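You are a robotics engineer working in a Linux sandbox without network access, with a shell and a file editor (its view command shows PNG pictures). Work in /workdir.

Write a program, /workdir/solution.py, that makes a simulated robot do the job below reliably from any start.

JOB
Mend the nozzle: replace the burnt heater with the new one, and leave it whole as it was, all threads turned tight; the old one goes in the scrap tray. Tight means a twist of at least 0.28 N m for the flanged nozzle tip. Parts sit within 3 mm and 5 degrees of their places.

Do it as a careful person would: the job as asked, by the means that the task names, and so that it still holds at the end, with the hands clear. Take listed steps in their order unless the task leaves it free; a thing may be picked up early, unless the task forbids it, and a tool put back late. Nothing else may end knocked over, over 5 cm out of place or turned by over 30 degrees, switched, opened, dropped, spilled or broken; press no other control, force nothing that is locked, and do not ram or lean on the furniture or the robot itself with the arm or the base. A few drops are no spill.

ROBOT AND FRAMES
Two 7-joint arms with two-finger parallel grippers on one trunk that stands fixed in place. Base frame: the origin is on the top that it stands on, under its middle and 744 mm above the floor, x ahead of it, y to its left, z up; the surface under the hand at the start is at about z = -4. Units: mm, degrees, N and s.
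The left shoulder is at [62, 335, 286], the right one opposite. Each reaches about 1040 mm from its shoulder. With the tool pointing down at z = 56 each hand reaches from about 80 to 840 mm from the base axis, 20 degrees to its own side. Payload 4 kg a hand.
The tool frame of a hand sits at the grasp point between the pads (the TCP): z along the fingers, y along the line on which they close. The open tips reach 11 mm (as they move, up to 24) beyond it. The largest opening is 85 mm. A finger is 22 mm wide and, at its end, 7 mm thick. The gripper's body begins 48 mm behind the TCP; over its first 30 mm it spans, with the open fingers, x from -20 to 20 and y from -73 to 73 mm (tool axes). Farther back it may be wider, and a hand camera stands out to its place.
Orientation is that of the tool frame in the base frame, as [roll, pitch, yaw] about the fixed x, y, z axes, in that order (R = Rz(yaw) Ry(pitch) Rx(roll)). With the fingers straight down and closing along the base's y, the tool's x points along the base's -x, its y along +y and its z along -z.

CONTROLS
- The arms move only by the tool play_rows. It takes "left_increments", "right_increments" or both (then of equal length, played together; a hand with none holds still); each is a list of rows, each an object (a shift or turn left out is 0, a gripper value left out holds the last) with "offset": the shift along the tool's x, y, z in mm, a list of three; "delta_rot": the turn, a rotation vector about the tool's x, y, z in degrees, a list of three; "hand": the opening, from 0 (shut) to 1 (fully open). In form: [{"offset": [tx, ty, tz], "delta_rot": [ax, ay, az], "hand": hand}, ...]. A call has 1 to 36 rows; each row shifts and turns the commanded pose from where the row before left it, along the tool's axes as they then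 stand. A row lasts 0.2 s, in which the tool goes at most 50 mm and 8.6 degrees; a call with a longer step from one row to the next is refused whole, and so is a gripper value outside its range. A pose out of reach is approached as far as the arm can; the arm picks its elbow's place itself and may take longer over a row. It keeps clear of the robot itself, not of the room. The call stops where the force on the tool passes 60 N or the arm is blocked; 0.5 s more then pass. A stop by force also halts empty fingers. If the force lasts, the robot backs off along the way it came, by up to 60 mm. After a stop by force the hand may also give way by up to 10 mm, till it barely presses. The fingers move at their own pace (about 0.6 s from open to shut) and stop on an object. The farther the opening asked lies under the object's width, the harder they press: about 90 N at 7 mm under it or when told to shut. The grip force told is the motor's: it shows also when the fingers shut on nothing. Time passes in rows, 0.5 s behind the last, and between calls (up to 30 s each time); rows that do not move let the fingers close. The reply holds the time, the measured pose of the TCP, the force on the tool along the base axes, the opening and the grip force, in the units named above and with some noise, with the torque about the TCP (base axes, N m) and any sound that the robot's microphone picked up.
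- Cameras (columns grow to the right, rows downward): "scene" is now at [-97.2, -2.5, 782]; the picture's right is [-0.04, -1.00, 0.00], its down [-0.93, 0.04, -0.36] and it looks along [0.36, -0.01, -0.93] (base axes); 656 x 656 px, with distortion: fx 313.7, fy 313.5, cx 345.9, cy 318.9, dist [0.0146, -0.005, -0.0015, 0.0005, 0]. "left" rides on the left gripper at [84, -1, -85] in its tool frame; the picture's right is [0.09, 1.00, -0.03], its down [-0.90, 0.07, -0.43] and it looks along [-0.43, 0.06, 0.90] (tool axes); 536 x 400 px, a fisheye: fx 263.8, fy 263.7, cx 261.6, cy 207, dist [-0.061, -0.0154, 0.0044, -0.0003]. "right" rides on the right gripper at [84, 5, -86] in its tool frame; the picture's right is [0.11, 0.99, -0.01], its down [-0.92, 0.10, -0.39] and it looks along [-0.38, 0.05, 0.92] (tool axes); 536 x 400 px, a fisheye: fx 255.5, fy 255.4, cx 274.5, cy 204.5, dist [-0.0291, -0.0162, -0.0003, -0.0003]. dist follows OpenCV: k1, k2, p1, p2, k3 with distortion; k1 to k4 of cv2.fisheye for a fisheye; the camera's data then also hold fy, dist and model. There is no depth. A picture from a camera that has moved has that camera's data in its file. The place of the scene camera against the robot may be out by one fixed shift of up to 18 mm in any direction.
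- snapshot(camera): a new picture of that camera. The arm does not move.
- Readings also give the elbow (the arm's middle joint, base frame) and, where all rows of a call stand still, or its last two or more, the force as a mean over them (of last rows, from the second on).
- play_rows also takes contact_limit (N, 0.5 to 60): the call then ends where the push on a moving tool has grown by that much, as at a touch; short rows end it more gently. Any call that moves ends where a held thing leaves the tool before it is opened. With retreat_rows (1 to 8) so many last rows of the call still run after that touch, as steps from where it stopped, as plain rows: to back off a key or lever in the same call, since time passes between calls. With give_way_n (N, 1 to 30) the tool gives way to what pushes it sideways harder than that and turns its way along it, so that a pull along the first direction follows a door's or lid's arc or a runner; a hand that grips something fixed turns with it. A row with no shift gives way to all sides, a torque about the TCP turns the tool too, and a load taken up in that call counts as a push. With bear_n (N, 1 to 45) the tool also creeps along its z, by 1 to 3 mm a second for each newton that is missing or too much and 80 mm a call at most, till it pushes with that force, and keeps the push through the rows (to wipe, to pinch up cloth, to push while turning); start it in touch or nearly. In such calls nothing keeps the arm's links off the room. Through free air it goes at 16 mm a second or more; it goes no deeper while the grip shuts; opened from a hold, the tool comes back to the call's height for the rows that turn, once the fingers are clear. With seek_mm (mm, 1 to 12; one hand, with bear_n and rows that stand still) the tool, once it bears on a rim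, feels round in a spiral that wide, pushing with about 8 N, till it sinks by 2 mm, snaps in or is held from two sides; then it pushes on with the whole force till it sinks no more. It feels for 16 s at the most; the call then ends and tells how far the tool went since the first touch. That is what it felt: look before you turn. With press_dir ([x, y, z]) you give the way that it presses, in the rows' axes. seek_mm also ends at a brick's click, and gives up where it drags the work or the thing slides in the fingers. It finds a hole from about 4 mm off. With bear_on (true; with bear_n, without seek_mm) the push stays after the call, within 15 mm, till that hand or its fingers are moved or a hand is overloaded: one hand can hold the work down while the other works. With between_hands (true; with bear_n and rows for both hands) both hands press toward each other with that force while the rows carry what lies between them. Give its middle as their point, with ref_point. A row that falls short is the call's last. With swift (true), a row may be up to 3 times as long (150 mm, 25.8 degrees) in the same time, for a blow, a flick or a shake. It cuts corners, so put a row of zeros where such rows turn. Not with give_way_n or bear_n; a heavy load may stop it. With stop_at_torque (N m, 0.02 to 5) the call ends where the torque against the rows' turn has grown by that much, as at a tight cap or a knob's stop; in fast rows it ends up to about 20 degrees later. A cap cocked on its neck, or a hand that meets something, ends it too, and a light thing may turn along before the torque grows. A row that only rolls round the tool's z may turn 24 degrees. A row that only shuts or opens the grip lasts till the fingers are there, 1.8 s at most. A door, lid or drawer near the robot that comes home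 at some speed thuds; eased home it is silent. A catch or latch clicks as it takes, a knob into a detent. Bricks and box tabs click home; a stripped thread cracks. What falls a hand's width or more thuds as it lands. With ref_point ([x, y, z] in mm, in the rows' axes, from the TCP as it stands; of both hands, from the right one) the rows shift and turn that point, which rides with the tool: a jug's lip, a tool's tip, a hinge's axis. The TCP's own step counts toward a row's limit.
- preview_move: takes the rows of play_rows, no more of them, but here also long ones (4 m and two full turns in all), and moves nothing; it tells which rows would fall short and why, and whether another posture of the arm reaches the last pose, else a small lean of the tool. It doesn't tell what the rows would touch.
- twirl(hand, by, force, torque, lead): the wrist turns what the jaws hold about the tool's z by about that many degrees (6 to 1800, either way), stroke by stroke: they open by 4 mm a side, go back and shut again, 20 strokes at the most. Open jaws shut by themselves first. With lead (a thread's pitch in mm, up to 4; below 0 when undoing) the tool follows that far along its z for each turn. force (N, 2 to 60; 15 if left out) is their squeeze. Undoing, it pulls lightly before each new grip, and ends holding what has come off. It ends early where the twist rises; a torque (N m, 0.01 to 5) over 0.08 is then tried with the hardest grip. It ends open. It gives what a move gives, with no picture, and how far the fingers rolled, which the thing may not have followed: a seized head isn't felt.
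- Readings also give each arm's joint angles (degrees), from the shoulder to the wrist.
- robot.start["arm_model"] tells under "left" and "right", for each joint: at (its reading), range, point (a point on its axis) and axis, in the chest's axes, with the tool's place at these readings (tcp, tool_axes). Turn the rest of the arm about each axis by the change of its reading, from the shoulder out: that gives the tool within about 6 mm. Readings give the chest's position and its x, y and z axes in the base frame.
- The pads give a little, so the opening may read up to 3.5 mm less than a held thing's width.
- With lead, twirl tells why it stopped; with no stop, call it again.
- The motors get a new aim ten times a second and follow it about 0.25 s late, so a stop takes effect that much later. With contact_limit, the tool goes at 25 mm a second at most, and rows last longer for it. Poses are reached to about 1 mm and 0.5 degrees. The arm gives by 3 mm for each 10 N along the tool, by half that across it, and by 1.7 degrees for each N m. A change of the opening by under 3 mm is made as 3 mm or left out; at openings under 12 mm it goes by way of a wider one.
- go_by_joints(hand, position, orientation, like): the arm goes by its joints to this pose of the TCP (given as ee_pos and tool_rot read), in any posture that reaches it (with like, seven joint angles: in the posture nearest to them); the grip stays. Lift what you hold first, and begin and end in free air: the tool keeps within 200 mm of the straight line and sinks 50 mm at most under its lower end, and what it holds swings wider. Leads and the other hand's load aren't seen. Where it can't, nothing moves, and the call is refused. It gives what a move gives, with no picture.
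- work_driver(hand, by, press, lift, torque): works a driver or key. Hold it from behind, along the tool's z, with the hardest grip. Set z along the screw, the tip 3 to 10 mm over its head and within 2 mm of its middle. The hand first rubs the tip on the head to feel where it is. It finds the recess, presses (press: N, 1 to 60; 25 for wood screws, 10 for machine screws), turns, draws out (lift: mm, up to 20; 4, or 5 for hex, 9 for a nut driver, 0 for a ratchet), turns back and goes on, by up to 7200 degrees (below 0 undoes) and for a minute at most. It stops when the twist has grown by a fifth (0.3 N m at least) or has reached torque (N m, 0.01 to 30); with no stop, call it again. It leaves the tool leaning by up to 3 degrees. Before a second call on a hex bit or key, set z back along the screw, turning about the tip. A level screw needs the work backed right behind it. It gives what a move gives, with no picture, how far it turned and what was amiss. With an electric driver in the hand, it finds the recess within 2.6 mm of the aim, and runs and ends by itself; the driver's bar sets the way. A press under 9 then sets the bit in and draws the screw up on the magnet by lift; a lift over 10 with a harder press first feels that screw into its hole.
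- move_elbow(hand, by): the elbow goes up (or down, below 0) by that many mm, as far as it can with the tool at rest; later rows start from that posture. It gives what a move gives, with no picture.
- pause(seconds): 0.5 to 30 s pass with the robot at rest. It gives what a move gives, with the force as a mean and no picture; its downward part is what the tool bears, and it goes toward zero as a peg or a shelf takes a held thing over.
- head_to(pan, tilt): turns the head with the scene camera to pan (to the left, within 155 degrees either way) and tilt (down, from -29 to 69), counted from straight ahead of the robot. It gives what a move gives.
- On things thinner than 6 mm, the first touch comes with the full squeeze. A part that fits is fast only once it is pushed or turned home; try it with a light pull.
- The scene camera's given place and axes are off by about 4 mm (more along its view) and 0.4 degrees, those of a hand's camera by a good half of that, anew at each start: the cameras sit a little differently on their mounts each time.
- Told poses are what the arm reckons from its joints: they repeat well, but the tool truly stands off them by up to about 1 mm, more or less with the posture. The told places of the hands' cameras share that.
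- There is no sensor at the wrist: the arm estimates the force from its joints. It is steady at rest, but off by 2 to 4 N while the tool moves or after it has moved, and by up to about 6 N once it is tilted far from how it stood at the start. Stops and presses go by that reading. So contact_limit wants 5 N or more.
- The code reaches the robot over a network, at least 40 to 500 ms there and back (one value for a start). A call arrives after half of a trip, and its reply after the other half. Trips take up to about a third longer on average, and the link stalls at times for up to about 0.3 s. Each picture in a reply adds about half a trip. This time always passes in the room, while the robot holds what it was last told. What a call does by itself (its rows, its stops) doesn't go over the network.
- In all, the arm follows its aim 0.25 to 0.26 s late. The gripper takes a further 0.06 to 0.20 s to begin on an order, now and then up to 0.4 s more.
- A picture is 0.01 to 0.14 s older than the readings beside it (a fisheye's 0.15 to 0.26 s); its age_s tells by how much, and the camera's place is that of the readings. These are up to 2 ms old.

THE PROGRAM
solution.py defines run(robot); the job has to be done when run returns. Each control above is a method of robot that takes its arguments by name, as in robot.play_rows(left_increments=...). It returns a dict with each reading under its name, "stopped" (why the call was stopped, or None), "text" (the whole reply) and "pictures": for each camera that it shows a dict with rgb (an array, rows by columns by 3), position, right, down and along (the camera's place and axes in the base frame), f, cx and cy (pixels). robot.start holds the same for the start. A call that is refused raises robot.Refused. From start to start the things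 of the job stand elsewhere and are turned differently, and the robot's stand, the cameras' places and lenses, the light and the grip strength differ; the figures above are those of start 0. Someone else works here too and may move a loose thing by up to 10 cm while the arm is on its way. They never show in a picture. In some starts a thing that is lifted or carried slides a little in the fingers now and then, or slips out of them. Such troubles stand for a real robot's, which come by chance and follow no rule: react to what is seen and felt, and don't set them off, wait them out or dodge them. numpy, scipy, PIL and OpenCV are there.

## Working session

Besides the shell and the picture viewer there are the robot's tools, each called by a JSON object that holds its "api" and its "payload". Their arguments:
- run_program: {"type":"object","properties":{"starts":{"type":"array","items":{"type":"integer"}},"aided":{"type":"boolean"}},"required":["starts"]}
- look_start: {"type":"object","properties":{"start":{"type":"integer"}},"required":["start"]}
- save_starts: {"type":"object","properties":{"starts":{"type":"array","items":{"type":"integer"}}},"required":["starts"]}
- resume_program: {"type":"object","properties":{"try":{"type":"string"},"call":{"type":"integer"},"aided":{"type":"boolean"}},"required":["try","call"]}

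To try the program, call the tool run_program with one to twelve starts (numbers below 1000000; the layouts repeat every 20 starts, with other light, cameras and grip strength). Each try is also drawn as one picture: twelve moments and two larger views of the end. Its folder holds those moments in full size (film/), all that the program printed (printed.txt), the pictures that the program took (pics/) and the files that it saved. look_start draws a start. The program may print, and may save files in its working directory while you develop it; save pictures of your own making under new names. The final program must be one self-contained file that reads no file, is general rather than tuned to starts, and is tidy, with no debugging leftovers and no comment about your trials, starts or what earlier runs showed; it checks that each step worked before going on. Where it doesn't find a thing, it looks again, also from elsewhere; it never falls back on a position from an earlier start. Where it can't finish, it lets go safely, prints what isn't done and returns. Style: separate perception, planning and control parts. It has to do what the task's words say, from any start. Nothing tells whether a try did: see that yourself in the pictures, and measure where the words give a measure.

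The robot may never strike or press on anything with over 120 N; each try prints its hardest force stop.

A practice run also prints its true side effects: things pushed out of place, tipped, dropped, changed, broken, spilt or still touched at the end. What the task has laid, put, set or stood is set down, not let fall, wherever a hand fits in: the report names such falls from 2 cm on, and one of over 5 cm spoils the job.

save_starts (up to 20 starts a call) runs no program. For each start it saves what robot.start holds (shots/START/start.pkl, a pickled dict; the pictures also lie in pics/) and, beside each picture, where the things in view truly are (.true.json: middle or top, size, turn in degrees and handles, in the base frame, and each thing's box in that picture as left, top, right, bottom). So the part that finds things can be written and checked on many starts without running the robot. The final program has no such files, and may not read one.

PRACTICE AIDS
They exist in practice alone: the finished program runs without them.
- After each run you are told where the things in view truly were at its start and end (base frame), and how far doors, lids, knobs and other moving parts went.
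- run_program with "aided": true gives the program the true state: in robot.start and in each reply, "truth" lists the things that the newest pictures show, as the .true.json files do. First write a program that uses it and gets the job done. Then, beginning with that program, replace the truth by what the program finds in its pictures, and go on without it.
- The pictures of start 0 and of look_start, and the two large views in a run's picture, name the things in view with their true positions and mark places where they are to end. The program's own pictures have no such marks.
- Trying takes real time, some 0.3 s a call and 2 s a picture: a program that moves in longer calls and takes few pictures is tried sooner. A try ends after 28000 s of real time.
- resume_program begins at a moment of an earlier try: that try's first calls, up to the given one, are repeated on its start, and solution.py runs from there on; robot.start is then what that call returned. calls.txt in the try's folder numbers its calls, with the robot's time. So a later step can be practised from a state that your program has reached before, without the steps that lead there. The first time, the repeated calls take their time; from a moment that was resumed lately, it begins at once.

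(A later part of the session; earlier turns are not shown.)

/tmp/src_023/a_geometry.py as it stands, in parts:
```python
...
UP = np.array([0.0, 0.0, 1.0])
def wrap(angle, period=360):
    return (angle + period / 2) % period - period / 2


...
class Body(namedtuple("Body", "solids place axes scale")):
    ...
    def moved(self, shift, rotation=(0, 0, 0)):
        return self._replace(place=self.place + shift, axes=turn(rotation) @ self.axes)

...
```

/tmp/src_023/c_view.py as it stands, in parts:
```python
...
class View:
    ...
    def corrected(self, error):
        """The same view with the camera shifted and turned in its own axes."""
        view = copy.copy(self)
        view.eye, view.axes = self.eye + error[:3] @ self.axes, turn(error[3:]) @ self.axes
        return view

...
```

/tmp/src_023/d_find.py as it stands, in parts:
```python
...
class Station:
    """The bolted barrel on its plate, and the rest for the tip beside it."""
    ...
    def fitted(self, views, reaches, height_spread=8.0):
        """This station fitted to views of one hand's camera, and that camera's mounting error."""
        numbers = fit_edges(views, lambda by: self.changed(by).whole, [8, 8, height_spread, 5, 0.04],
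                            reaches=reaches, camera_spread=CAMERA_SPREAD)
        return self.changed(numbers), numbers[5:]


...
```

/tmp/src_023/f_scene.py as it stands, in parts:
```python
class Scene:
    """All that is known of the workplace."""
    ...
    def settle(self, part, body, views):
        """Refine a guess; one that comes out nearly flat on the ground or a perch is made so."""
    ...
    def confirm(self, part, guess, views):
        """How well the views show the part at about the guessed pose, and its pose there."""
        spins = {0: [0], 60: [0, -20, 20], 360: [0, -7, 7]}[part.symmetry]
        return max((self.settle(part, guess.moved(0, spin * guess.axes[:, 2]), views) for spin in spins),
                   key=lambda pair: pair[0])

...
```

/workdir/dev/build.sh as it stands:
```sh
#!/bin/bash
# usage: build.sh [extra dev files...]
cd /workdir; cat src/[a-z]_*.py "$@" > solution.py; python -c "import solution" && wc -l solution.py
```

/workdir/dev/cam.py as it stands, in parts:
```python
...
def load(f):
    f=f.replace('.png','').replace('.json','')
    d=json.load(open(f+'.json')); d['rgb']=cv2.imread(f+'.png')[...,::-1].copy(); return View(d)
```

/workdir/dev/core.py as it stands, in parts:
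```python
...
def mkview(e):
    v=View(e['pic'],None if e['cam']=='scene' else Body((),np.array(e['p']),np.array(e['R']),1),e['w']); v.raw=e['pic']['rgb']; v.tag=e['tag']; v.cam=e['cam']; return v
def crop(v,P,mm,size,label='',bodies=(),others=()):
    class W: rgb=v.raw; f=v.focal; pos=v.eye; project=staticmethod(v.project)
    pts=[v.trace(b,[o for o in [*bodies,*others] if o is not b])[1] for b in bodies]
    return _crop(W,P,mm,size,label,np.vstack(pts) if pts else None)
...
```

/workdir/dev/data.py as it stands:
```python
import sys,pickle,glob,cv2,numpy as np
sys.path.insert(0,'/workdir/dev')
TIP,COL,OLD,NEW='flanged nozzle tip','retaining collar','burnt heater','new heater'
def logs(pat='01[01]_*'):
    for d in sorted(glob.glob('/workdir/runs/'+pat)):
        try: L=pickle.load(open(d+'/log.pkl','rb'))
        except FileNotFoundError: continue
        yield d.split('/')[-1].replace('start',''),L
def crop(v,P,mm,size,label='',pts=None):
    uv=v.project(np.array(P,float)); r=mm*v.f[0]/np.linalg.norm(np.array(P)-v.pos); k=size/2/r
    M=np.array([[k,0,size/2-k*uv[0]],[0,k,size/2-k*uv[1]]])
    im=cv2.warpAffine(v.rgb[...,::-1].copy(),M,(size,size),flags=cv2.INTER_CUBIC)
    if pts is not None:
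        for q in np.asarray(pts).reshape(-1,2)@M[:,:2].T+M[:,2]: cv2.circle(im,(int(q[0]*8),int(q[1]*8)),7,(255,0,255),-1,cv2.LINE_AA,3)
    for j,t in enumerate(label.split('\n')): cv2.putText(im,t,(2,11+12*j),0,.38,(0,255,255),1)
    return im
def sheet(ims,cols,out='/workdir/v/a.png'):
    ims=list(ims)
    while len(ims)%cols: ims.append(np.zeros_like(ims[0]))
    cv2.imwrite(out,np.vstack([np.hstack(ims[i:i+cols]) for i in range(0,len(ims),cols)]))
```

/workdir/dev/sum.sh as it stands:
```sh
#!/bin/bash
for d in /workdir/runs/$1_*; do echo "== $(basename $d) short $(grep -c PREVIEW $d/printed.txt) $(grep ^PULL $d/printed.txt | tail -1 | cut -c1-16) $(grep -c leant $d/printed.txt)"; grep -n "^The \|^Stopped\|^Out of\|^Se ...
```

View /workdir/runs/023_start102/film.png

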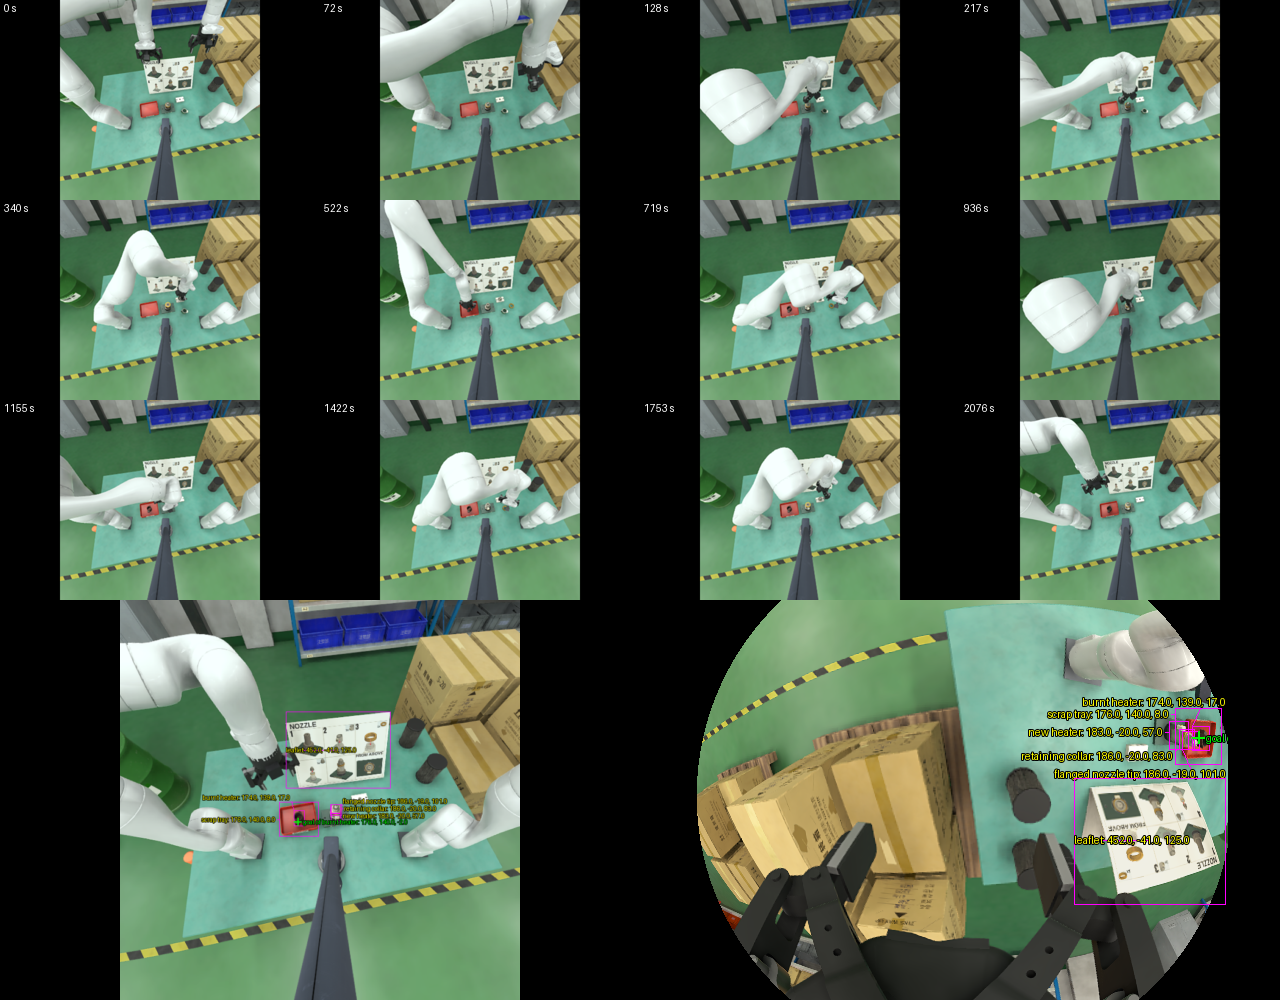

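```bash
cd /workdir && ls runs/023_start102 && ls runs/023_start102/pics | wc -l && ls runs/023_start102/pics | head -8 && cat runs/023_start102/pics/$(ls runs/023_start102/pics | grep json | sed -n 10p) && sed -n 1,12p runs/023_start102/calls.txt | cut -c1-200; cat src/c_view.py src/d_find.py
```

```text
calls.txt
film
film.png
pics
printed.txt
solution.py
338
000_left.json
000_left.png
000_right.json
000_right.png
000_scene.json
000_scene.png
005_right.json
005_right.png
{"position": [3.6, -188.2, 519.1], "right": [-0.6338, 0.7734, 0.0102], "down": [0.7654, 0.6252, 0.1527], "along": [0.1117, 0.1046, -0.9882], "f": 253.1, "cx": 264.6, "cy": 194.9, "fy": 253.0, "dist": [-0.0264, 0.0056, 0.0006, -0.0001], "model": "fisheye", "age_s": 0.162}1 2.8 s play_rows
2 7.2 s play_rows
3 8.4 s play_rows
4 8.9 s snapshot
5 10.4 s play_rows
6 10.9 s snapshot
7 25.8 s go_by_joints
8 28.9 s go_by_joints
9 30.1 s play_rows
10 30.6 s snapshot
11 40.5 s go_by_joints
12 41.7 s play_rows


# ======================================================================================
# Perception
# ======================================================================================

class Image:
    """Pixels, with edges and colour cues that are worked out on demand and kept for the latest few images."""

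    def __init__(self, rgb):
        self.rgb, self.table_tone = np.array(rgb, np.uint8), 0

    def smooth(self):
        return cv2.GaussianBlur(self.rgb.astype(np.float32), (0, 0), 0.7)

    def tone(self):
        return np.log(cv2.GaussianBlur(self.smooth(), (0, 0), 0.8) + 10)

    @functools.lru_cache(maxsize=5)
    def colours(self):
        """How much redder, yellower and brighter than the green table each pixel is (log ratios)."""
        tone = self.tone() - self.table_tone
        return tone[..., 0] - tone[..., 1], tone[..., 1] - tone[..., 2], tone[..., 0].copy()

    @functools.lru_cache(maxsize=5)
    def slopes(self):
        rgb = self.smooth()
        light = np.sqrt(cv2.GaussianBlur(rgb.mean(2), (0, 0), 6) / 128 + 0.1)[..., None]
        return np.stack([cv2.Sobel(rgb, -1, *way) / 8 / light for way in ((1, 0), (0, 1))], -1)

    @functools.lru_cache(maxsize=3)
    def lines(self):
        """The edges' direction as a doubled angle, of length near 1 on any clear edge."""
        dx, dy = np.moveaxis(self.slopes(), -1, 0)
        return (np.stack([dx * dx - dy * dy, 2 * dx * dy], -1).mean(2)
                / ((dx * dx + dy * dy).mean(2) + 6 ** 2)[..., None])


class View:
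    """An image with the model of the camera that took it."""

    def __init__(self, picture, pose=None, opening=85.0):
        self.eye = np.array(picture["position"], float)
        left, _, right = np.linalg.svd([picture["right"], picture["down"], picture["along"]])
        self.axes = left @ right
        self.focal = np.array([picture["f"], picture.get("fy", picture["f"])])
        self.centre = np.array([picture["cx"], picture["cy"]])
        self.distortion = np.array(picture.get("dist", [0] * 5), float)
        self.fisheye = picture.get("model") == "fisheye"
        self.pose, self.opening = pose, opening
        self.image = Image(picture["rgb"])
        self.size = np.array(self.image.rgb.shape[1::-1])
        self.radius = np.inf
        if self.fisheye:
            rows, columns = np.nonzero(self.image.smooth().max(2) > 45)
            self.radius = np.percentile(np.hypot(columns - self.centre[0], rows - self.centre[1]), 99.5) - 4
        self.image.table_tone = self.table_tone()

    def table_tone(self):
        tone, points = self.image.tone(), grid(np.arange(0, 650, 15), np.arange(-450, 451, 15), [0])
        samples = self.sample(tone, self.project(points[self.shows(points)]))
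        green = samples[samples[:, 1] - samples[:, 0] > 0.09]
        return np.median(green if len(green) else tone.reshape(-1, 3), axis=0)

    def corrected(self, error):
        """The same view with the camera shifted and turned in its own axes."""
        view = copy.copy(self)
        view.eye, view.axes = self.eye + error[:3] @ self.axes, turn(error[3:]) @ self.axes
        return view

    def project(self, points):
        own, k = (points - self.eye) @ self.axes.T, self.distortion
        if self.fisheye:
            radius = span(own) + 1e-9
            angle = np.minimum(np.arctan2(radius, own[..., 2]), 1.5)
            flat = own[..., :2] * (angle * np.polyval([*k[3::-1], 1], angle ** 2) / radius)[..., None]
        else:
            x, y = np.clip(np.moveaxis(own[..., :2], -1, 0) / np.maximum(own[..., 2], 1), -1.7, 1.7)
            square = x * x + y * y
            gain = np.polyval([k[4], k[1], k[0], 1], square)
            flat = np.stack([x * gain + 2 * k[2] * x * y + k[3] * (square + 2 * x * x),
                             y * gain + k[2] * (square + 2 * y * y) + 2 * k[3] * x * y], -1)
        return flat * self.focal + self.centre

    def shows(self, points):
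        """Which points fall in the picture and are not behind the camera's own gripper."""
        pixels = self.project(points)
        shown = ((pixels > 2) & (pixels < self.size - 3)).all(-1) & (span(pixels - self.centre) < self.radius)
        if self.pose is not None:
            eye, own = self.pose.to_own(self.eye), self.pose.to_own(points)
            for face in (20, 12, -12):
                share = (eye[0] - face) / np.maximum(eye[0] - own[..., 0], 1e-6)
                _, y, z = np.moveaxis(eye + (own - eye) * share[..., None], -1, 0)
                beside = np.abs(y) - self.opening / 2
                length = finger_length(self.opening) + 2 - z
                finger = (beside > -1.5) & (beside < 13 + 0.8 * length) & (length > (0 if face < 20 else 25))
                shown &= ~((share < 1) & (finger | (z < -36)))
        return shown

    def sample(self, image, pixels):
        """Values of an image of this view's size at any array of pixel places."""
        flat = pixels.reshape(-1, 2).astype(np.float32)
        table = np.pad(flat, ((0, 1024 - len(flat) % 1024), (0, 0))).reshape(-1, 1024, 2)
        values = cv2.remap(image.reshape(*image.shape[:2], -1), table, None, cv2.INTER_LINEAR)
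        return values.reshape(len(table) * 1024, -1)[:len(flat)].reshape(pixels.shape[:-1] + image.shape[2:])

    def trace(self, body, others=()):
        """The body's visible edge points (own axes), their pixels and their normals in the picture."""
        own, tangents = body.edges(self.eye)
        points = body.to_room(own)
        seen = self.shows(points)
        for hider in (body, *others):
            seen[seen] = ~hider.hides(points[seen], self.eye)
        pixels = self.project(points[seen])
        along = self.project(body.to_room(own + tangents)[seen]) - pixels
        clear = span(along) > 0.3 * self.focal[0] / np.linalg.norm(points[seen] - self.eye, axis=1)
        return own[seen][clear], pixels[clear], unit(along[clear])[:, ::-1] * [1, -1]

    def snap(self, pixels, normals, reach):
        """For each pixel, the distance along its normal to the likeliest edge, and that edge's weight."""
        steps = np.arange(-reach - 0.5, reach + 0.75, 0.5)
        slopes = self.sample(self.image.slopes(), pixels[:, None] + normals[:, None] * steps[:, None])
        across = (np.einsum("nsck,nk->nsc", slopes, normals) ** 2).mean(-1)
        whole = (slopes ** 2).sum(-1).mean(-1)
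        strength = np.sqrt(across)
        before, middle, after = strength[:, :-2], strength[:, 1:-1], strength[:, 2:]
        peak = (middle >= before) & (middle > after) & (across > 0.75 * whole)[:, 1:-1]
        merit = peak * np.sqrt(middle) * np.exp(-0.7 * (steps[1:-1] / reach) ** 2)
        best = np.arange(len(pixels)), merit.argmax(1)
        fine = 0.25 * (before - after)[best] / np.minimum((before + after - 2 * middle)[best], -1e-6)
        weight = peak[best] * middle[best] ** 2 / (middle[best] ** 2 + 3.5 ** 2)
        return steps[1:-1][best[1]] + np.clip(fine, -0.5, 0.5), weight

    def agreement(self, pixels, normals):
        """How well each pixel lies on an edge with its normal, from 0 to 1."""
        offset, weight = self.snap(pixels, normals, 1.5)
        return weight * np.exp(-0.5 * offset ** 2)


def fit_edges(views, build, spread, others=(), reaches=(5, 3, 2, 2), camera_spread=()):
    """Find the numbers for which the bodies made by `build` lie on the edges in the views.

    Each number starts at zero and is held near it by its `spread`. With `camera_spread`, six
    more numbers give the error in the mounting of the camera that took the views.
    """
    count, spread = len(spread), np.r_[spread, camera_spread]

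    def unpack(x):
        numbers = x * spread
        return build(numbers[:count]), [view.corrected(numbers[count:]) if len(camera_spread) else view
                                        for view in views]

    def misfit(x):
        bodies, cameras = unpack(x)
        return np.concatenate([((cameras[v].project(bodies[b].to_room(own)) - target) * normals).sum(1)
                               for v, b, own, target, normals in matches])

    x = np.zeros(len(spread))
    for reach in reaches:
        bodies, cameras = unpack(x)
        matches, weights = [], []
        for (v, view), (b, body) in itertools.product(enumerate(cameras), enumerate(bodies)):
            own, pixels, normals = view.trace(body, [*bodies[:b], *bodies[b + 1:], *others])
            offset, weight = view.snap(pixels, normals, reach)
            matches.append((v, b, own, pixels + normals * offset[:, None], normals))
            weights.extend(weight)
        error = misfit(x)
        slope = np.array([(misfit(x + 0.01 * nudge) - error) / 0.01 for nudge in np.eye(len(x))])
        step, tolerance = np.zeros(len(x)), reach
        for _ in range(6):
            weighted = slope * weights / (1 + ((error + step @ slope) / tolerance) ** 2)
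            step = np.linalg.solve(weighted @ slope.T + 2 * np.eye(len(x)), -weighted @ error - 2 * x)
            tolerance = max(0.6 * tolerance, 0.3 * reach)
        x = x + step
    return x * spread


def edge_support(views, body, others=()):
    """The share of a body's visible edges that the pictures confirm, and how many points that rests on."""
    found = np.concatenate([view.agreement(*view.trace(body, others)[1:]) for view in views])
    return found.sum() / (len(found) + 10), len(found)


def own_support(views, body, others):
    """Like `edge_support`, but for the worst confirmed direction, and without edges that other bodies explain."""
    total, count = 0, 10
    others = [other for other in others if span(other.place - body.place) < 130]
    for view in views:
        _, pixels, normals = view.trace(body, others)
        explained = np.vstack([np.zeros(2), *(view.trace(other, others)[1] for other in others)])
        own = KDTree(explained).query(pixels)[0] > 2.2
        pixels, normals = pixels[own], normals[own]
        confirmed = (normals.T * view.agreement(pixels, normals)) @ normals
        total += len(pixels) * linalg.eigvalsh(confirmed, normals.T @ normals + np.eye(2))[0]
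        count += len(pixels)
    return total / count


def ramp(values, low, high):
    return np.clip((values - low) / (high - low), 0, 1)


def steel(view):
    red, yellow, bright = view.image.colours()
    return ramp(bright, 0.05, 0.45) * ramp(red, 0.06, 0.16) * ramp(red, 0.7, 0.55) * ramp(yellow, 0.25, 0.1)


def brass(view):
    red, yellow, _ = view.image.colours()
    return ramp(yellow, 0.08, 0.35) * ramp(red, 0.12, 0.28) * ramp(red, 0.95, 0.75)


def soot(view):
    red, _, bright = view.image.colours()
    return ramp(bright, -0.3, -0.7) * ramp(red, 0.1, 0.2) * ramp(red, 1.0, 0.8)


def scarlet(view):
    red, yellow, _ = view.image.colours()
    return ramp(red, 0.6, 0.8) * ramp(yellow, 0.35, 0.2)


def bare_table(view):
    """Where the picture surely shows the green table or the green floor beyond it."""
    red, yellow, bright = view.image.colours()
    green = ((red < 0.09) & (red > -0.25) & (np.abs(yellow - 0.12) < 0.28) & (bright > -1.1)
             & ((view.image.slopes() ** 2).sum(-1).mean(-1) < 36))
    labels, _ = ndimage.label(ndimage.binary_erosion(ndimage.median_filter(green, 3)))
    return ((labels > 0) & (np.bincount(labels.ravel())[labels] > 1500)).astype(np.float32)


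def slate(view):
    _, _, bright = view.image.colours()
    return (1 - bare_table(view)) * ramp(bright, 0.35, 0.2)


def from_above(views, cue, points, refine=lambda plan: plan):
    """A cue on a level grid of points: its mean over the views that show each point."""
    total, count = 0, 0
    for view in views:
        shown = view.shows(points)
        total = total + shown * refine(shown * view.sample(cue(view), view.project(points)))
        count = count + shown
    return total / np.maximum(count, min(2, len(views)))


def blobs(size):
    """A filter that answers to spots of about this many cells in radius."""
    def refine(plan):
        spot = ndimage.gaussian_filter(plan, 0.7 * size) - 1.2 * ndimage.gaussian_filter(plan, 2 * size)
        return np.sqrt(np.maximum(spot, 0))
    return refine


def peaks(score, apart, count):
    """Indices of the highest local maxima."""
    found = np.argwhere((score == ndimage.maximum_filter(score, apart)) & (score > 0))
    return sorted(map(tuple, found), key=lambda index: -score[index])[:count]


class Station:
    """The bolted barrel on its plate, and the rest for the tip beside it."""

    def __init__(self, place, front, scale):
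        self.place, self.front, self.scale, self.table = place, front, scale, place[2]
        self.barrel = Body(BARREL, place, attitude(front), scale)
        self.rest = Body(REST, place + self.barrel.axes @ REST_OFFSET, self.barrel.axes, 1.0)
        self.heater, self.collar, self.tip = (
            Body(solids, place + height * scale * UP, self.barrel.axes, scale)
            for solids, height in ((HEATER, 63.1), (COLLAR, 88.6), (TIP, 104.5)))
        self.loose_tip = self.tip.moved(4 * UP)
        self.rested_tip = self.tip._replace(place=self.rest.place + (15.5 + 10 * scale) * UP)
        self.whole = [self.barrel, self.rest, self.heater, self.collar, self.tip._replace(solids=ROUND_TIP)]

    def changed(self, by):
        return Station(self.place + by[:3], self.front + by[3], self.scale + by[4])

    def fitted(self, views, reaches, height_spread=8.0):
        """This station fitted to views of one hand's camera, and that camera's mounting error."""
        numbers = fit_edges(views, lambda by: self.changed(by).whole, [8, 8, height_spread, 5, 0.04],
                            reaches=reaches, camera_spread=CAMERA_SPREAD)
        return self.changed(numbers), numbers[5:]


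CAMERA_SPREAD = (1.5, 1.5, 3, 0.25, 0.25, 0.25)


def find_station(views, hand_views):
    """Find the brass collar with the white rest at its side. None if the edges confirm no such pair."""
    cell = 5
    points = grid(np.arange(-50, 850, cell), np.arange(-600, 600, cell), [0])[:, :, 0]
    collar = from_above(views, brass, points + 85 * UP, blobs(22 / cell))
    rest = from_above(views, steel, points + 10 * UP, blobs(25 / cell))
    plate = from_above(hand_views, slate, points + 5 * UP)
    rim = [way for way in grid([-1, 0, 1], [-1, -0.5, 0.5, 1], [0]).reshape(-1, 3) if np.abs(way).max() == 1]

    def at_offset(plan, offset):
        return np.roll(plan, -np.round(offset[:2] / cell).astype(int), (0, 1))

    fronts = np.arange(0, 360, 3)
    scores = np.zeros(fronts.shape + collar.shape, np.float32)
    for k, axes in enumerate(map(attitude, fronts)):
        contrast = np.mean([at_offset(plate, axes @ (way * [28, 48, 0])) - at_offset(plate, axes @ (way * [55, 75, 0]))
                            for way in rim], 0)
        scores[k] = collar * at_offset(rest, axes @ REST_OFFSET) * np.maximum(contrast, 0)
    best, best_support = None, 0.3
    for k, i, j in peaks(scores, (5, 9, 9), 4):
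        station, error = Station(points[i, j] - 4 * UP, fronts[k], 1.0).fitted(hand_views, (8, 6, 4, 3, 2, 2))
        corrected = [view.corrected(error) for view in hand_views]
        support = min(edge_support(corrected, body, station.whole)[0] * gain
                      for body, gain in ((station.rest, 1), (station.barrel._replace(solids=[PLATE]), 1.5)))
        if support > best_support:
            best, best_support = station, support
    return best


def tray_body(place, angle, sides):
    x, y = np.array(sides) / 2
    walls = [box(*plan, (0, 31)) for plan in (((-x, 5 - x), (-y, y)), ((x - 5, x), (-y, y)),
                                              ((-x, x), (-y, 5 - y)), ((-x, x), (y - 5, y)))]
    return Body((box((-x, x), (-y, y), (0, 4)), *walls), place, attitude(angle), 1.0)


def find_tray(views, table):
    """The red tray, or None if it is not seen whole."""
    cell = 3
    points = grid(np.arange(-150, 950, cell), np.arange(-650, 650, cell), [table + 22])[:, :, 0]
    labels, _ = ndimage.label(ndimage.binary_fill_holes(from_above(views, scarlet, points) > 0.55))
    sizes = np.bincount(labels.ravel())
    for label in np.argsort(-sizes[1:])[:3] + 1:
        middle, sides, angle = cv2.minAreaRect(points[labels == label][:, :2].astype(np.float32))
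        if 95 < min(sides) < 150 and 135 < max(sides) < 200 and sizes[label] * cell ** 2 > 0.7 * np.prod(sides):
            return tray_body(at_height(middle, table), angle, np.array(sides) - 4)
    return None


class HeightMap:
    """How high things reach over each cell of the table: all that no view has seen past."""

    CELL = 8
    CORNER = np.array([-260, -700])
    POINTS = grid(np.arange(-260, 1000, CELL), np.arange(-700, 700, CELL), [0])[:, :, 0]

    def __init__(self, table):
        self.levels = table + np.arange(8, 300, 12)
        self.filled = np.ones(self.POINTS.shape[:2] + self.levels.shape, bool)

    def carve(self, view):
        bare = bare_table(view)
        for level, filled in zip(self.levels, np.moveaxis(self.filled, -1, 0)):
            points = self.POINTS[filled] + level * UP
            filled[filled.copy()] = ~(view.shows(points) & (view.sample(bare, view.project(points)) > 0.9))

    def forget(self, body):
        """Take out a thing whose true shape is known."""
        points = body.outline
        rim = cv2.convexHull(np.round((points[:, :2] - self.CORNER) / self.CELL).astype(np.int32)[:, ::-1].copy())
        under = cv2.fillConvexPoly(np.zeros(self.filled.shape[:2], np.uint8), rim, 1)
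        self.filled[under > 0] &= self.levels > self.levels[0] + 160
        self.filled[ndimage.binary_dilation(under, iterations=3)] &= self.levels > points[:, 2].max() + 25

    def heights(self, table):
        """Few views reach the highest cells, so these count only where something lies under them."""
        kept = self.filled.copy()
        for k in np.flatnonzero(self.levels > self.levels[0] + 190):
            kept[:, :, k] &= ndimage.maximum_filter(kept[:, :, k - 2:k].any(2), 3)
        return np.where(kept, self.levels + 6, table).max(2).astype(np.float32)


class Relief:
    """Heights over the table on a fine grid."""

    CELL = 2

    def __init__(self, coarse, bodies, margin=0):
        fine = HeightMap.CELL // self.CELL
        self.corner = HeightMap.CORNER - (HeightMap.CELL - self.CELL) / 2
        self.heights = np.kron(coarse, np.ones((fine, fine), np.float32))
        for body in bodies:
            for solid in body.solids:
                points = body._replace(solids=[solid]).outline
                rim = cv2.convexHull(self.cells(points)[:, ::-1].copy())
                under = cv2.fillConvexPoly(np.zeros(self.heights.shape, np.uint8), rim, 1)
                under = cv2.polylines(under, [rim], True, 1, 1 + 2 * margin // self.CELL) > 0
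                self.heights[under] = np.maximum(self.heights[under], points[:, 2].max())

    def cells(self, points):
        cells = np.round((points[..., :2] - self.corner) / self.CELL).astype(np.int32)
        return np.clip(cells, 0, np.array(self.heights.shape, np.int32) - 1)

    def __call__(self, points):
        cells = self.cells(points)
        return self.heights[cells[..., 0], cells[..., 1]]


def silhouettes(view, bodies):
    mask = np.zeros(view.size[::-1], np.uint8)
    for body in bodies:
        for solid in body.solids:
            points = body.to_room(solid.edges(body.to_own(view.eye))[0])
            if view.shows(points).any():
                cv2.fillConvexPoly(mask, cv2.convexHull(view.project(points).round().astype(np.int32)), 1)
    return mask
```

```bash
cd /workdir && dev/build.sh dev/tail.py
```

```text
1848 solution.py
```

{"api": "run_program", "payload": {"starts": [102,104,109], "aided": true}}

```text
start 102: the program ran to its end; ended at 1079 s after 550 calls; force stops 0; side effects: none; picture: runs/024_start102/film.png
truly, at the start (base frame, mm): new heater middle [152.0, -161.0, 14.0], turned -5.0 degrees; retaining collar middle [186.0, -19.0, 83.0], turned -80.0 degrees; flanged nozzle tip middle [186.0, -19.0, 101.0], turned 82.0 degrees; burnt heater middle [183.0, -20.0, 57.0], turned -80.0 degrees; scrap tray top [176.0, 140.0, -2.0], turned -79.0 degrees; leaflet middle [452.0, -41.0, 125.0], turned -83.0 degrees; water bottle middle [256.0, -288.0, 95.0], turned -44.0 degrees; scrap tray middle [176.0, 140.0, 8.0], turned -79.0 degrees; clogged filter cartridge middle [369.0, -452.0, 59.0], turned 100.0 degrees
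truly, at the end (base frame, mm): new heater middle [183.0, -20.0, 57.0], turned -80.0 degrees; retaining collar middle [186.0, -20.0, 83.0], turned -60.0 degrees; flanged nozzle tip middle [186.0, -19.0, 101.0], turned -108.0 degrees; burnt heater middle [175.0, 139.0, 17.0], turned -100.0 degrees; scrap tray top [176.0, 140.0, -2.0], turned -79.0 degrees; scrap tray middle [176.0, 140.0, 8.0], turned -79.0 degrees; leaflet middle [452.0, -41.0, 125.0], turned -83.0 degrees

start 104: the program ran to its end; ended at 1037 s after 587 calls; force stops 0; side effects: none; picture: runs/024_start104/film.png
truly, at the start (base frame, mm): new heater middle [271.0, -175.0, 17.0], turned 174.0 degrees; retaining collar middle [255.0, -41.0, 84.0], turned -83.0 degrees; flanged nozzle tip middle [255.0, -41.0, 103.0], turned -129.0 degrees; burnt heater middle [252.0, -41.0, 59.0], turned -83.0 degrees; scrap tray top [287.0, 194.0, 1.0], turned -95.0 degrees; leaflet middle [534.0, 22.0, 125.0], turned -95.0 degrees; scrap tray middle [287.0, 194.0, 12.0], turned -95.0 degrees; mould cleaner spray middle [534.0, 423.0, 132.0], turned -165.0 degrees; water bottle middle [668.0, -375.0, 98.0], turned -58.0 degrees
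truly, at the end (base frame, mm): new heater middle [252.0, -41.0, 59.0], turned -83.0 degrees; retaining collar middle [255.0, -41.0, 84.0], turned -83.0 degrees; flanged nozzle tip middle [255.0, -41.0, 102.0], turned -178.0 degrees; burnt heater middle [285.0, 193.0, 20.0], turned -63.0 degrees; scrap tray top [287.0, 194.0, 1.0], turned -95.0 degrees; scrap tray middle [287.0, 194.0, 12.0], turned -95.0 degrees; mould cleaner spray middle [534.0, 423.0, 132.0], turned -165.0 degrees; leaflet middle [534.0, 22.0, 125.0], turned -95.0 degrees

start 109: the program ran to its end; ended at 890 s after 575 calls; force stops 0; side effects: none; picture: runs/024_start109/film.png
truly, at the start (base frame, mm): new heater middle [305.0, -355.0, 11.0], turned 1.0 degrees; retaining collar middle [247.0, -55.0, 83.0], turned -90.0 degrees; flanged nozzle tip middle [247.0, -55.0, 103.0], turned 145.0 degrees; burnt heater middle [245.0, -55.0, 57.0], turned -90.0 degrees; scrap tray top [239.0, 101.0, -6.0], turned -86.0 degrees; steel flask middle [198.0, -497.0, 111.0], turned 7.0 degrees; leaflet middle [509.0, -168.0, 122.0], turned -77.0 degrees; scrap tray middle [239.0, 101.0, 5.0], turned -86.0 degrees
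truly, at the end (base frame, mm): new heater middle [244.0, -55.0, 57.0], turned -90.0 degrees; retaining collar middle [247.0, -55.0, 83.0], turned -90.0 degrees; flanged nozzle tip middle [247.0, -55.0, 102.0], turned -94.0 degrees; burnt heater middle [236.0, 101.0, 15.0], turned -90.0 degrees; scrap tray top [239.0, 101.0, -6.0], turned -86.0 degrees; scrap tray middle [239.0, 101.0, 5.0], turned -86.0 degrees; steel flask middle [198.0, -497.0, 111.0], turned 7.0 degrees; leaflet middle [509.0, -168.0, 122.0], turned -77.0 degrees
```

```bash
cd /workdir && dev/sum.sh 024; grep -h "^FITTED" runs/024_start102/printed.txt | tail -2; grep -h "^CONFIRM" runs/024_start102/printed.txt | tail -8 | cut -c1-170; ls runs/023_start102/pics | grep png | tr '\n' ' '; echo; for d in runs/019_* runs/020_* runs/021_* runs/022_* runs/024_*; do echo -n "$(basename $d) "; grep -h "^CONFIRM new" $d/printed.txt | tail -1 | cut -c1-150; done
```

```text
== 024_start102 short 0 PULL_TIGHT 0.89  0
439:The nozzle is mended.
== 024_start104 short 0 PULL_TIGHT 0.73  0
476:The nozzle is mended.
== 024_start109 short 0 PULL_TIGHT 0.89  0
464:The nozzle is mended.
FITTED [185.3 -20.5  -6.2] front 190.4 s 1.002 err [ 1.6  2.9  5.4 -0.2 -0.1  0.2] (0.9s)
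FITTED [185.3 -20.5  -4.6] front 190.5 s 1.002 err [ 1.6  3.8  4.3 -0.2 -0.1  0.2] (0.7s)
CONFIRM retaining collar 0.76 [  64.6 -140.4    1. ] lean 0 dir -37 face -157.7 TRUE [66.0, -140.0, 0.0] face -149 tilt 0 (0.1s)
CONFIRM retaining collar 0.61 [184.8 -19.9  84. ] lean 0 dir -45 face -160.0 TRUE [186.0, -20.0, 83.0] face -149 tilt 0 (0.1s)
CONFIRM nozzle tip 0.51 [ 266.4 -131.3   21.1] lean 0 dir 23 face -88.3 TRUE [267.0, -131.0, 22.0] face 33 tilt 0 (0.3s)
CONFIRM nozzle tip 0.34 [184.9 -19.5 104.2] lean 0 dir -18 face -89.3 TRUE [186.0, -19.0, 105.0] face 32 tilt 0 (0.5s)
CONFIRM nozzle tip 0.50 [185.6 -20.1  99.6] lean 1 dir 18 face -137.4 TRUE [186.0, -19.0, 101.0] face 162 tilt 0 (0.5s)
CONFIRM retaining collar 0.42 [185.6 -20.5  84. ] lean 0 dir -41 face -161.7 TRUE [186.0, -20.0, 83.0] face -150 tilt 0 (0.2s)
CONFIRM new heater 0.32 [185.3 -20.7  58.4] lean 0 dir -156 face -170.3 TRUE [183.0, -20.0, 57.0] face -170 tilt 0 (0.7s)
CONFIRM burnt heater 0.64 [176.9 138.2  18.5] lean 0 dir 32 face 170.6 TRUE [175.0, 139.0, 17.0] face 170 tilt 0 (0.4s)
000_left.png 000_right.png 000_scene.png 005_right.png 007_left.png 012_left.png 016_left.png 022_left.png 027_left.png 032_left.png 037_left.png 042_left.png 047_left.png 052_left.png 057_left.png 063_left.png 068_left.png 073_left.png 078_left.png 083_left.png 088_left.png 093_left.png 098_left.png 1000_left.png 1004_left.png 1016_left.png 1020_left.png 1024_left.png 1030_left.png 1104_left.png 1108_left.png 110_left.png 1112_left.png 1117_left.png 1121_left.png 1126_left.png 1130_left.png 1134_left.png 1138_left.png 115_left.png 119_left.png 124_left.png 128_left.png 133_left.png 139_left.png 196_left.png 200_left.png 210_left.png 215_left.png 220_left.png 224_left.png 229_left.png 233_left.png 239_left.png 244_left.png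 248_left.png 260_left.png 265_left.png 270_left.png 274_left.png 279_left.png 283_left.png 287_left.png 291_left.png 297_left.png 304_left.png 308_left.png 320_left.png 324_left.png 329_left.png 333_left.png 337_left.png 341_left.png 346_left.png 350_left.png 355_left.png 360_left.png 365_left.png 375_left.png 379_left.png 384_left.png 389_left.png 395_left.png 399_left.png 412_left.png 416_left.png 420_left.png 425_left.png 429_left.png 433_left.png 438_left.png 451_left.png 455_left.png 460_left.png 464_left.png 468_left.png 473_left.png 478_left.png 485_left.png 489_left.png 502_left.png 506_left.png 510_left.png 514_left.png 518_left.png 522_left.png 528_left.png 535_left.png 539_left.png 552_left.png 556_left.png 561_left.png 566_left.png 644_left.png 648_left.png 652_left.png 658_left.png 662_left.png 666_left.png 670_left.png 676_left.png 741_left.png 745_left.png 756_left.png 760_left.png 765_left.png 769_left.png 773_left.png 777_left.png 782_left.png 787_left.png 791_left.png 800_left.png 804_left.png 810_left.png 814_left.png 818_left.png 822_left.png 827_left.png 832_left.png 836_left.png 848_left.png 852_left.png 856_left.png 861_left.png 868_left.png 872_left.png 885_left.png 889_left.png 893_left.png 898_left.png 905_left.png 909_left.png 921_left.png 925_left.png 930_left.png 934_left.png 938_left.png 942_left.png 947_left.png 952_left.png 956_left.png 967_left.png 971_left.png 975_left.png 979_left.png 984_left.png 988_left.png 993_left.png 
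019_start13 CONFIRM new heater 0.44 [ 237.5 -138.4   52.5] lean 0 dir -155 face 178.4 TRUE [235.0, -138.0, 52.0] face 179 tilt 0 (0.7s)
019_start15 CONFIRM new heater 0.43 [246.6 -39.9  64.6] lean 0 dir 159 face -168.7 TRUE [244.0, -39.0, 64.0] face -169 tilt 0 (0.6s)
019_start16 CONFIRM new heater 0.39 [245.9  25.4  62. ] lean 0 dir 160 face -178.3 TRUE [244.0, 25.0, 62.0] face -178 tilt 0 (0.6s)
019_start17 CONFIRM new heater 0.36 [246.9 -38.1  58.6] lean 0 dir -147 face 174.3 TRUE [247.0, -38.0, 58.0] face 175 tilt 0 (0.7s)
019_start18 CONFIRM new heater 0.35 [210.8 -66.5  55.9] lean 0 dir 104 face 179.0 TRUE [209.0, -67.0, 55.0] face 179 tilt 0 (0.7s)
019_start3 CONFIRM new heater 0.41 [232.1 -94.7  58.7] lean 0 dir 156 face -173.3 TRUE [230.0, -95.0, 58.0] face -173 tilt 0 (0.7s)
020_start23 CONFIRM new heater 0.35 [231.7 -93.8  58.8] lean 0 dir -172 face -172.7 TRUE [230.0, -95.0, 58.0] face -172 tilt 0 (0.7s)
020_start27 CONFIRM new heater 0.48 [240.2  25.3  60.8] lean 0 dir -156 face 173.2 TRUE [238.0, 26.0, 60.0] face 173 tilt 0 (0.7s)
020_start30 CONFIRM new heater 0.37 [ 452.4 -108.8   62.8] lean 0 dir -147 face -93.5 TRUE [451.0, -110.0, 61.0] face -94 tilt 0 (0.6s)
020_start33 CONFIRM new heater 0.50 [ 236.  -137.7   52. ] lean 0 dir 179 face 177.8 TRUE [235.0, -138.0, 52.0] face 178 tilt 0 (0.6s)
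021_start40 CONFIRM new heater 0.64 [   2.3 -136.    16. ] lean 0 dir 2 face -110.0 TRUE [2.0, -138.0, 16.0] face -110 tilt 0 (0.5s)
021_start41 CONFIRM new heater 0.32 [434.1 176.9  52.5] lean 0 dir 108 face 103.9 TRUE [434.0, 179.0, 52.0] face 104 tilt 0 (0.5s)
021_start42 CONFIRM new heater 0.46 [185.7 -20.2  57.9] lean 0 dir 165 face -170.2 TRUE [183.0, -20.0, 57.0] face -171 tilt 0 (0.6s)
021_start44 CONFIRM new heater 0.39 [254.9 -41.   59.3] lean 0 dir 166 face -172.9 TRUE [252.0, -41.0, 59.0] face -173 tilt 0 (0.6s)
021_start45 CONFIRM new heater 0.42 [528.    2.   60.2] lean 0 dir 104 face 80.1 TRUE [528.0, 3.0, 59.0] face 80 tilt 0 (0.6s)
021_start46 CONFIRM new heater 0.43 [245.   -2.9  61.2] lean 0 dir 141 face 168.2 TRUE [243.0, -2.0, 60.0] face 169 tilt 0 (0.6s)
021_start48 021_start49 CONFIRM new heater 0.39 [246.3 -54.8  57.1] lean 0 dir -52 face 179.1 TRUE [244.0, -55.0, 57.0] face 179 tilt 0 (0.6s)
021_start51 CONFIRM new heater 0.40 [381.6  51.1  54.2] lean 0 dir 12 face 10.2 TRUE [384.0, 52.0, 53.0] face 10 tilt 0 (0.7s)
021_start52 CONFIRM new heater 0.43 [223.6 -41.3  66.9] lean 0 dir 158 face 179.0 TRUE [222.0, -42.0, 66.0] face 179 tilt 0 (0.6s)
021_start54 CONFIRM new heater 0.41 [225.2 -85.   51.4] lean 0 dir 178 face 173.6 TRUE [222.0, -84.0, 51.0] face 173 tilt 0 (0.6s)
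021_start59 CONFIRM new heater 0.39 [400.9 155.8  62.5] lean 0 dir 166 face 104.1 TRUE [400.0, 157.0, 62.0] face 105 tilt 0 (0.6s)
022_start40 CONFIRM new heater 0.38 [209.7 -49.3  60.5] lean 0 dir -118 face -175.8 TRUE [208.0, -50.0, 59.0] face -175 tilt 0 (0.6s)
022_start45 CONFIRM new heater 0.50 [528.1   1.2  60.3] lean 0 dir 107 face 80.8 TRUE [528.0, 3.0, 59.0] face 80 tilt 0 (0.6s)
022_start46 CONFIRM new heater 0.60 [245.4  -2.6  60.7] lean 0 dir -178 face 169.5 TRUE [244.0, -2.0, 60.0] face 170 tilt 0 (0.4s)
022_start48 CONFIRM new heater 0.38 [233.1 -33.4  60.3] lean 0 dir -148 face -169.4 TRUE [231.0, -33.0, 59.0] face -170 tilt 0 (0.6s)
022_start51 CONFIRM new heater 0.44 [382.3  51.4  54.3] lean 0 dir 13 face 10.1 TRUE [384.0, 52.0, 53.0] face 10 tilt 0 (0.6s)
022_start53 CONFIRM new heater 0.42 [  77.1 -133.    10.9] lean 6 dir -1 face -163.2 TRUE [81.0, -134.0, 11.0] face -10 tilt 0 (0.3s)
024_start102 CONFIRM new heater 0.32 [185.3 -20.7  58.4] lean 0 dir -156 face -170.3 TRUE [183.0, -20.0, 57.0] face -170 tilt 0 (0.7s)
024_start104 CONFIRM new heater 0.31 [254.  -41.4  59.6] lean 0 dir -168 face -173.6 TRUE [252.0, -41.0, 59.0] face -173 tilt 0 (0.6s)
024_start109 CONFIRM new heater 0.39 [246.1 -55.   57.4] lean 0 dir -121 face 179.8 TRUE [244.0, -55.0, 57.0] face -180 tilt 0 (0.7s)
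```

```bash
cd /workdir/dev && cat > plain.py <<'E'
"""views from the pics/ folder of a plain run; the camera mount is taken from a harness run of the same start"""
from core import *
import json,os
import PIL.Image as PI
def plain_views(run,ref,side='left'):
    n,L=next(logs(ref)); e=[x for x in L if x['cam']==side][3]
    A=np.array([e['pic'][k] for k in ('right','down','along')]).T
    Rc=np.array(e['R']).T@A; pc=np.array(e['R']).T@(np.array(e['pic']['position'])-e['p']); f=e['pic']['f']; del L
    def view(n,w=85):
        b='/workdir/runs/%s/pics/%03d_%s'%(run,n,side); p=json.load(open(b+'.json')); p['rgb']=np.array(PI.open(b+'.png').convert('RGB'))
        A=np.array([p[k] for k in ('right','down','along')]).T; R=A@Rc.T
        return mkview(dict(pic=p,cam=side,p=np.array(p['position'])-R@pc,R=R,w=w,tag=str(n)))
    print('mount',pc,f)
    return view
E
cat > t102.py <<'E'
from plain import *
view=plain_views('023_start102','024_start102')
st=Station(np.array([185.3,-20.5,-4.6]),190.5,1.002)
vs=[view(n) for n in (78,83,88,93,98)]
print(vs[0].focal)
st,err=st.fitted(vs,(8,5,3,2,2),height_spread=0.05); print(st.place,st.front,st.scale,err)
sh=np.array([62,335,286.]); sc=Scene(st,[sh,sh*[1,-1,1]]); sc.old.body=None; sc.new.body=st.heater
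ims=[]
for ns in ((644,648,652,658),(1104,1108,1112,1117)):
    V=[view(n).corrected(err) for n in ns]
    for part,seat in ((sc.tip,st.tip),(sc.collar,st.collar),(sc.new,st.heater)):
        s,b=sc.confirm(part,seat,V); print(part.name,'%.2f'%s,b.place-seat.place,'lean %.1f'%b.lean,'face %.1f'%wrap(b.facing-seat.facing))
    print([('%.2f'%x[0],'%.1f'%wrap(x[1].facing-seat.facing)) for x in (sc.settle(sc.new,seat.moved(0,k*UP),V) for k in (-14,-7,-3,0,3,7,14))])
    ims+=[crop(v,st.heater.place,110,320,v.tag,[b],[st.collar,st.tip]) for v in V]
sc.tip.body=sc.collar.body=None
for ns in ((412,416,420),(451,455,460),(921,925,930),(967,971,975)):
    V=[view(n).corrected(err) for n in ns]
    s,b=sc.confirm(sc.new,seat,V); print(ns,'%.2f'%s,b.place-seat.place,'lean %.1f'%b.lean,'face %.1f'%wrap(b.facing-seat.facing))
    ims+=[crop(v,st.heater.place,110,320,v.tag,[b]) for v in V[:1]]
sheet(ims,4)
E
grep -n "def sheet" -A8 data.py; python t102.py
```

```text
17:def sheet(ims,cols,out='/workdir/v/a.png'):
18-    ims=list(ims)
19-    while len(ims)%cols: ims.append(np.zeros_like(ims[0]))
20-    cv2.imwrite(out,np.vstack([np.hstack(ims[i:i+cols]) for i in range(0,len(ims),cols)]))
mount [ 81.71  -2.68 -85.79] 253.1
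[253.1 253. ]
[185.26 -20.5   -4.62] 190.3777797300317 1.0028270299828579 [ 1.93  3.46  4.36 -0.08 -0.02  0.12]
nozzle tip 0.44 [ 0.78  1.22 -1.3 ] lean 0.4 face -4.0
retaining collar 0.40 [ 0.64  0.7  -0.36] lean 0.0 face 0.0
new heater 0.47 [ 0.39  1.29 -2.57] lean 1.9 face -1.9
[('0.35', '-5.0'), ('0.37', '-4.3'), ('0.36', '-4.3'), ('0.47', '-1.9'), ('0.47', '-1.9'), ('0.44', '-1.2'), ('0.20', '6.5')]
nozzle tip 0.47 [ 0.71  0.93 -1.29] lean 1.6 face 8.6
retaining collar 0.38 [ 0.81  0.49 -0.21] lean 0.0 face -1.3
new heater 0.41 [ 0.15  0.47 -2.71] lean 1.4 face 1.4
[('0.30', '-13.7'), ('0.33', '-0.6'), ('0.31', '-0.8'), ('0.29', '1.1'), ('0.39', '1.3'), ('0.41', '1.4'), ('0.25', '13.3')]
(412, 416, 420) 0.48 [ 0.04  0.99 -2.34] lean 0.3 face -2.1
(451, 455, 460) 0.08 [ 0.02  0.73 -0.02] lean 0.0 face 4.4
(921, 925, 930) 0.55 [ 0.67  1.05 -2.53] lean 0.2 face 2.5
(967, 971, 975) 0.35 [ 0.77  0.78 -0.05] lean 0.0 face 2.7
```

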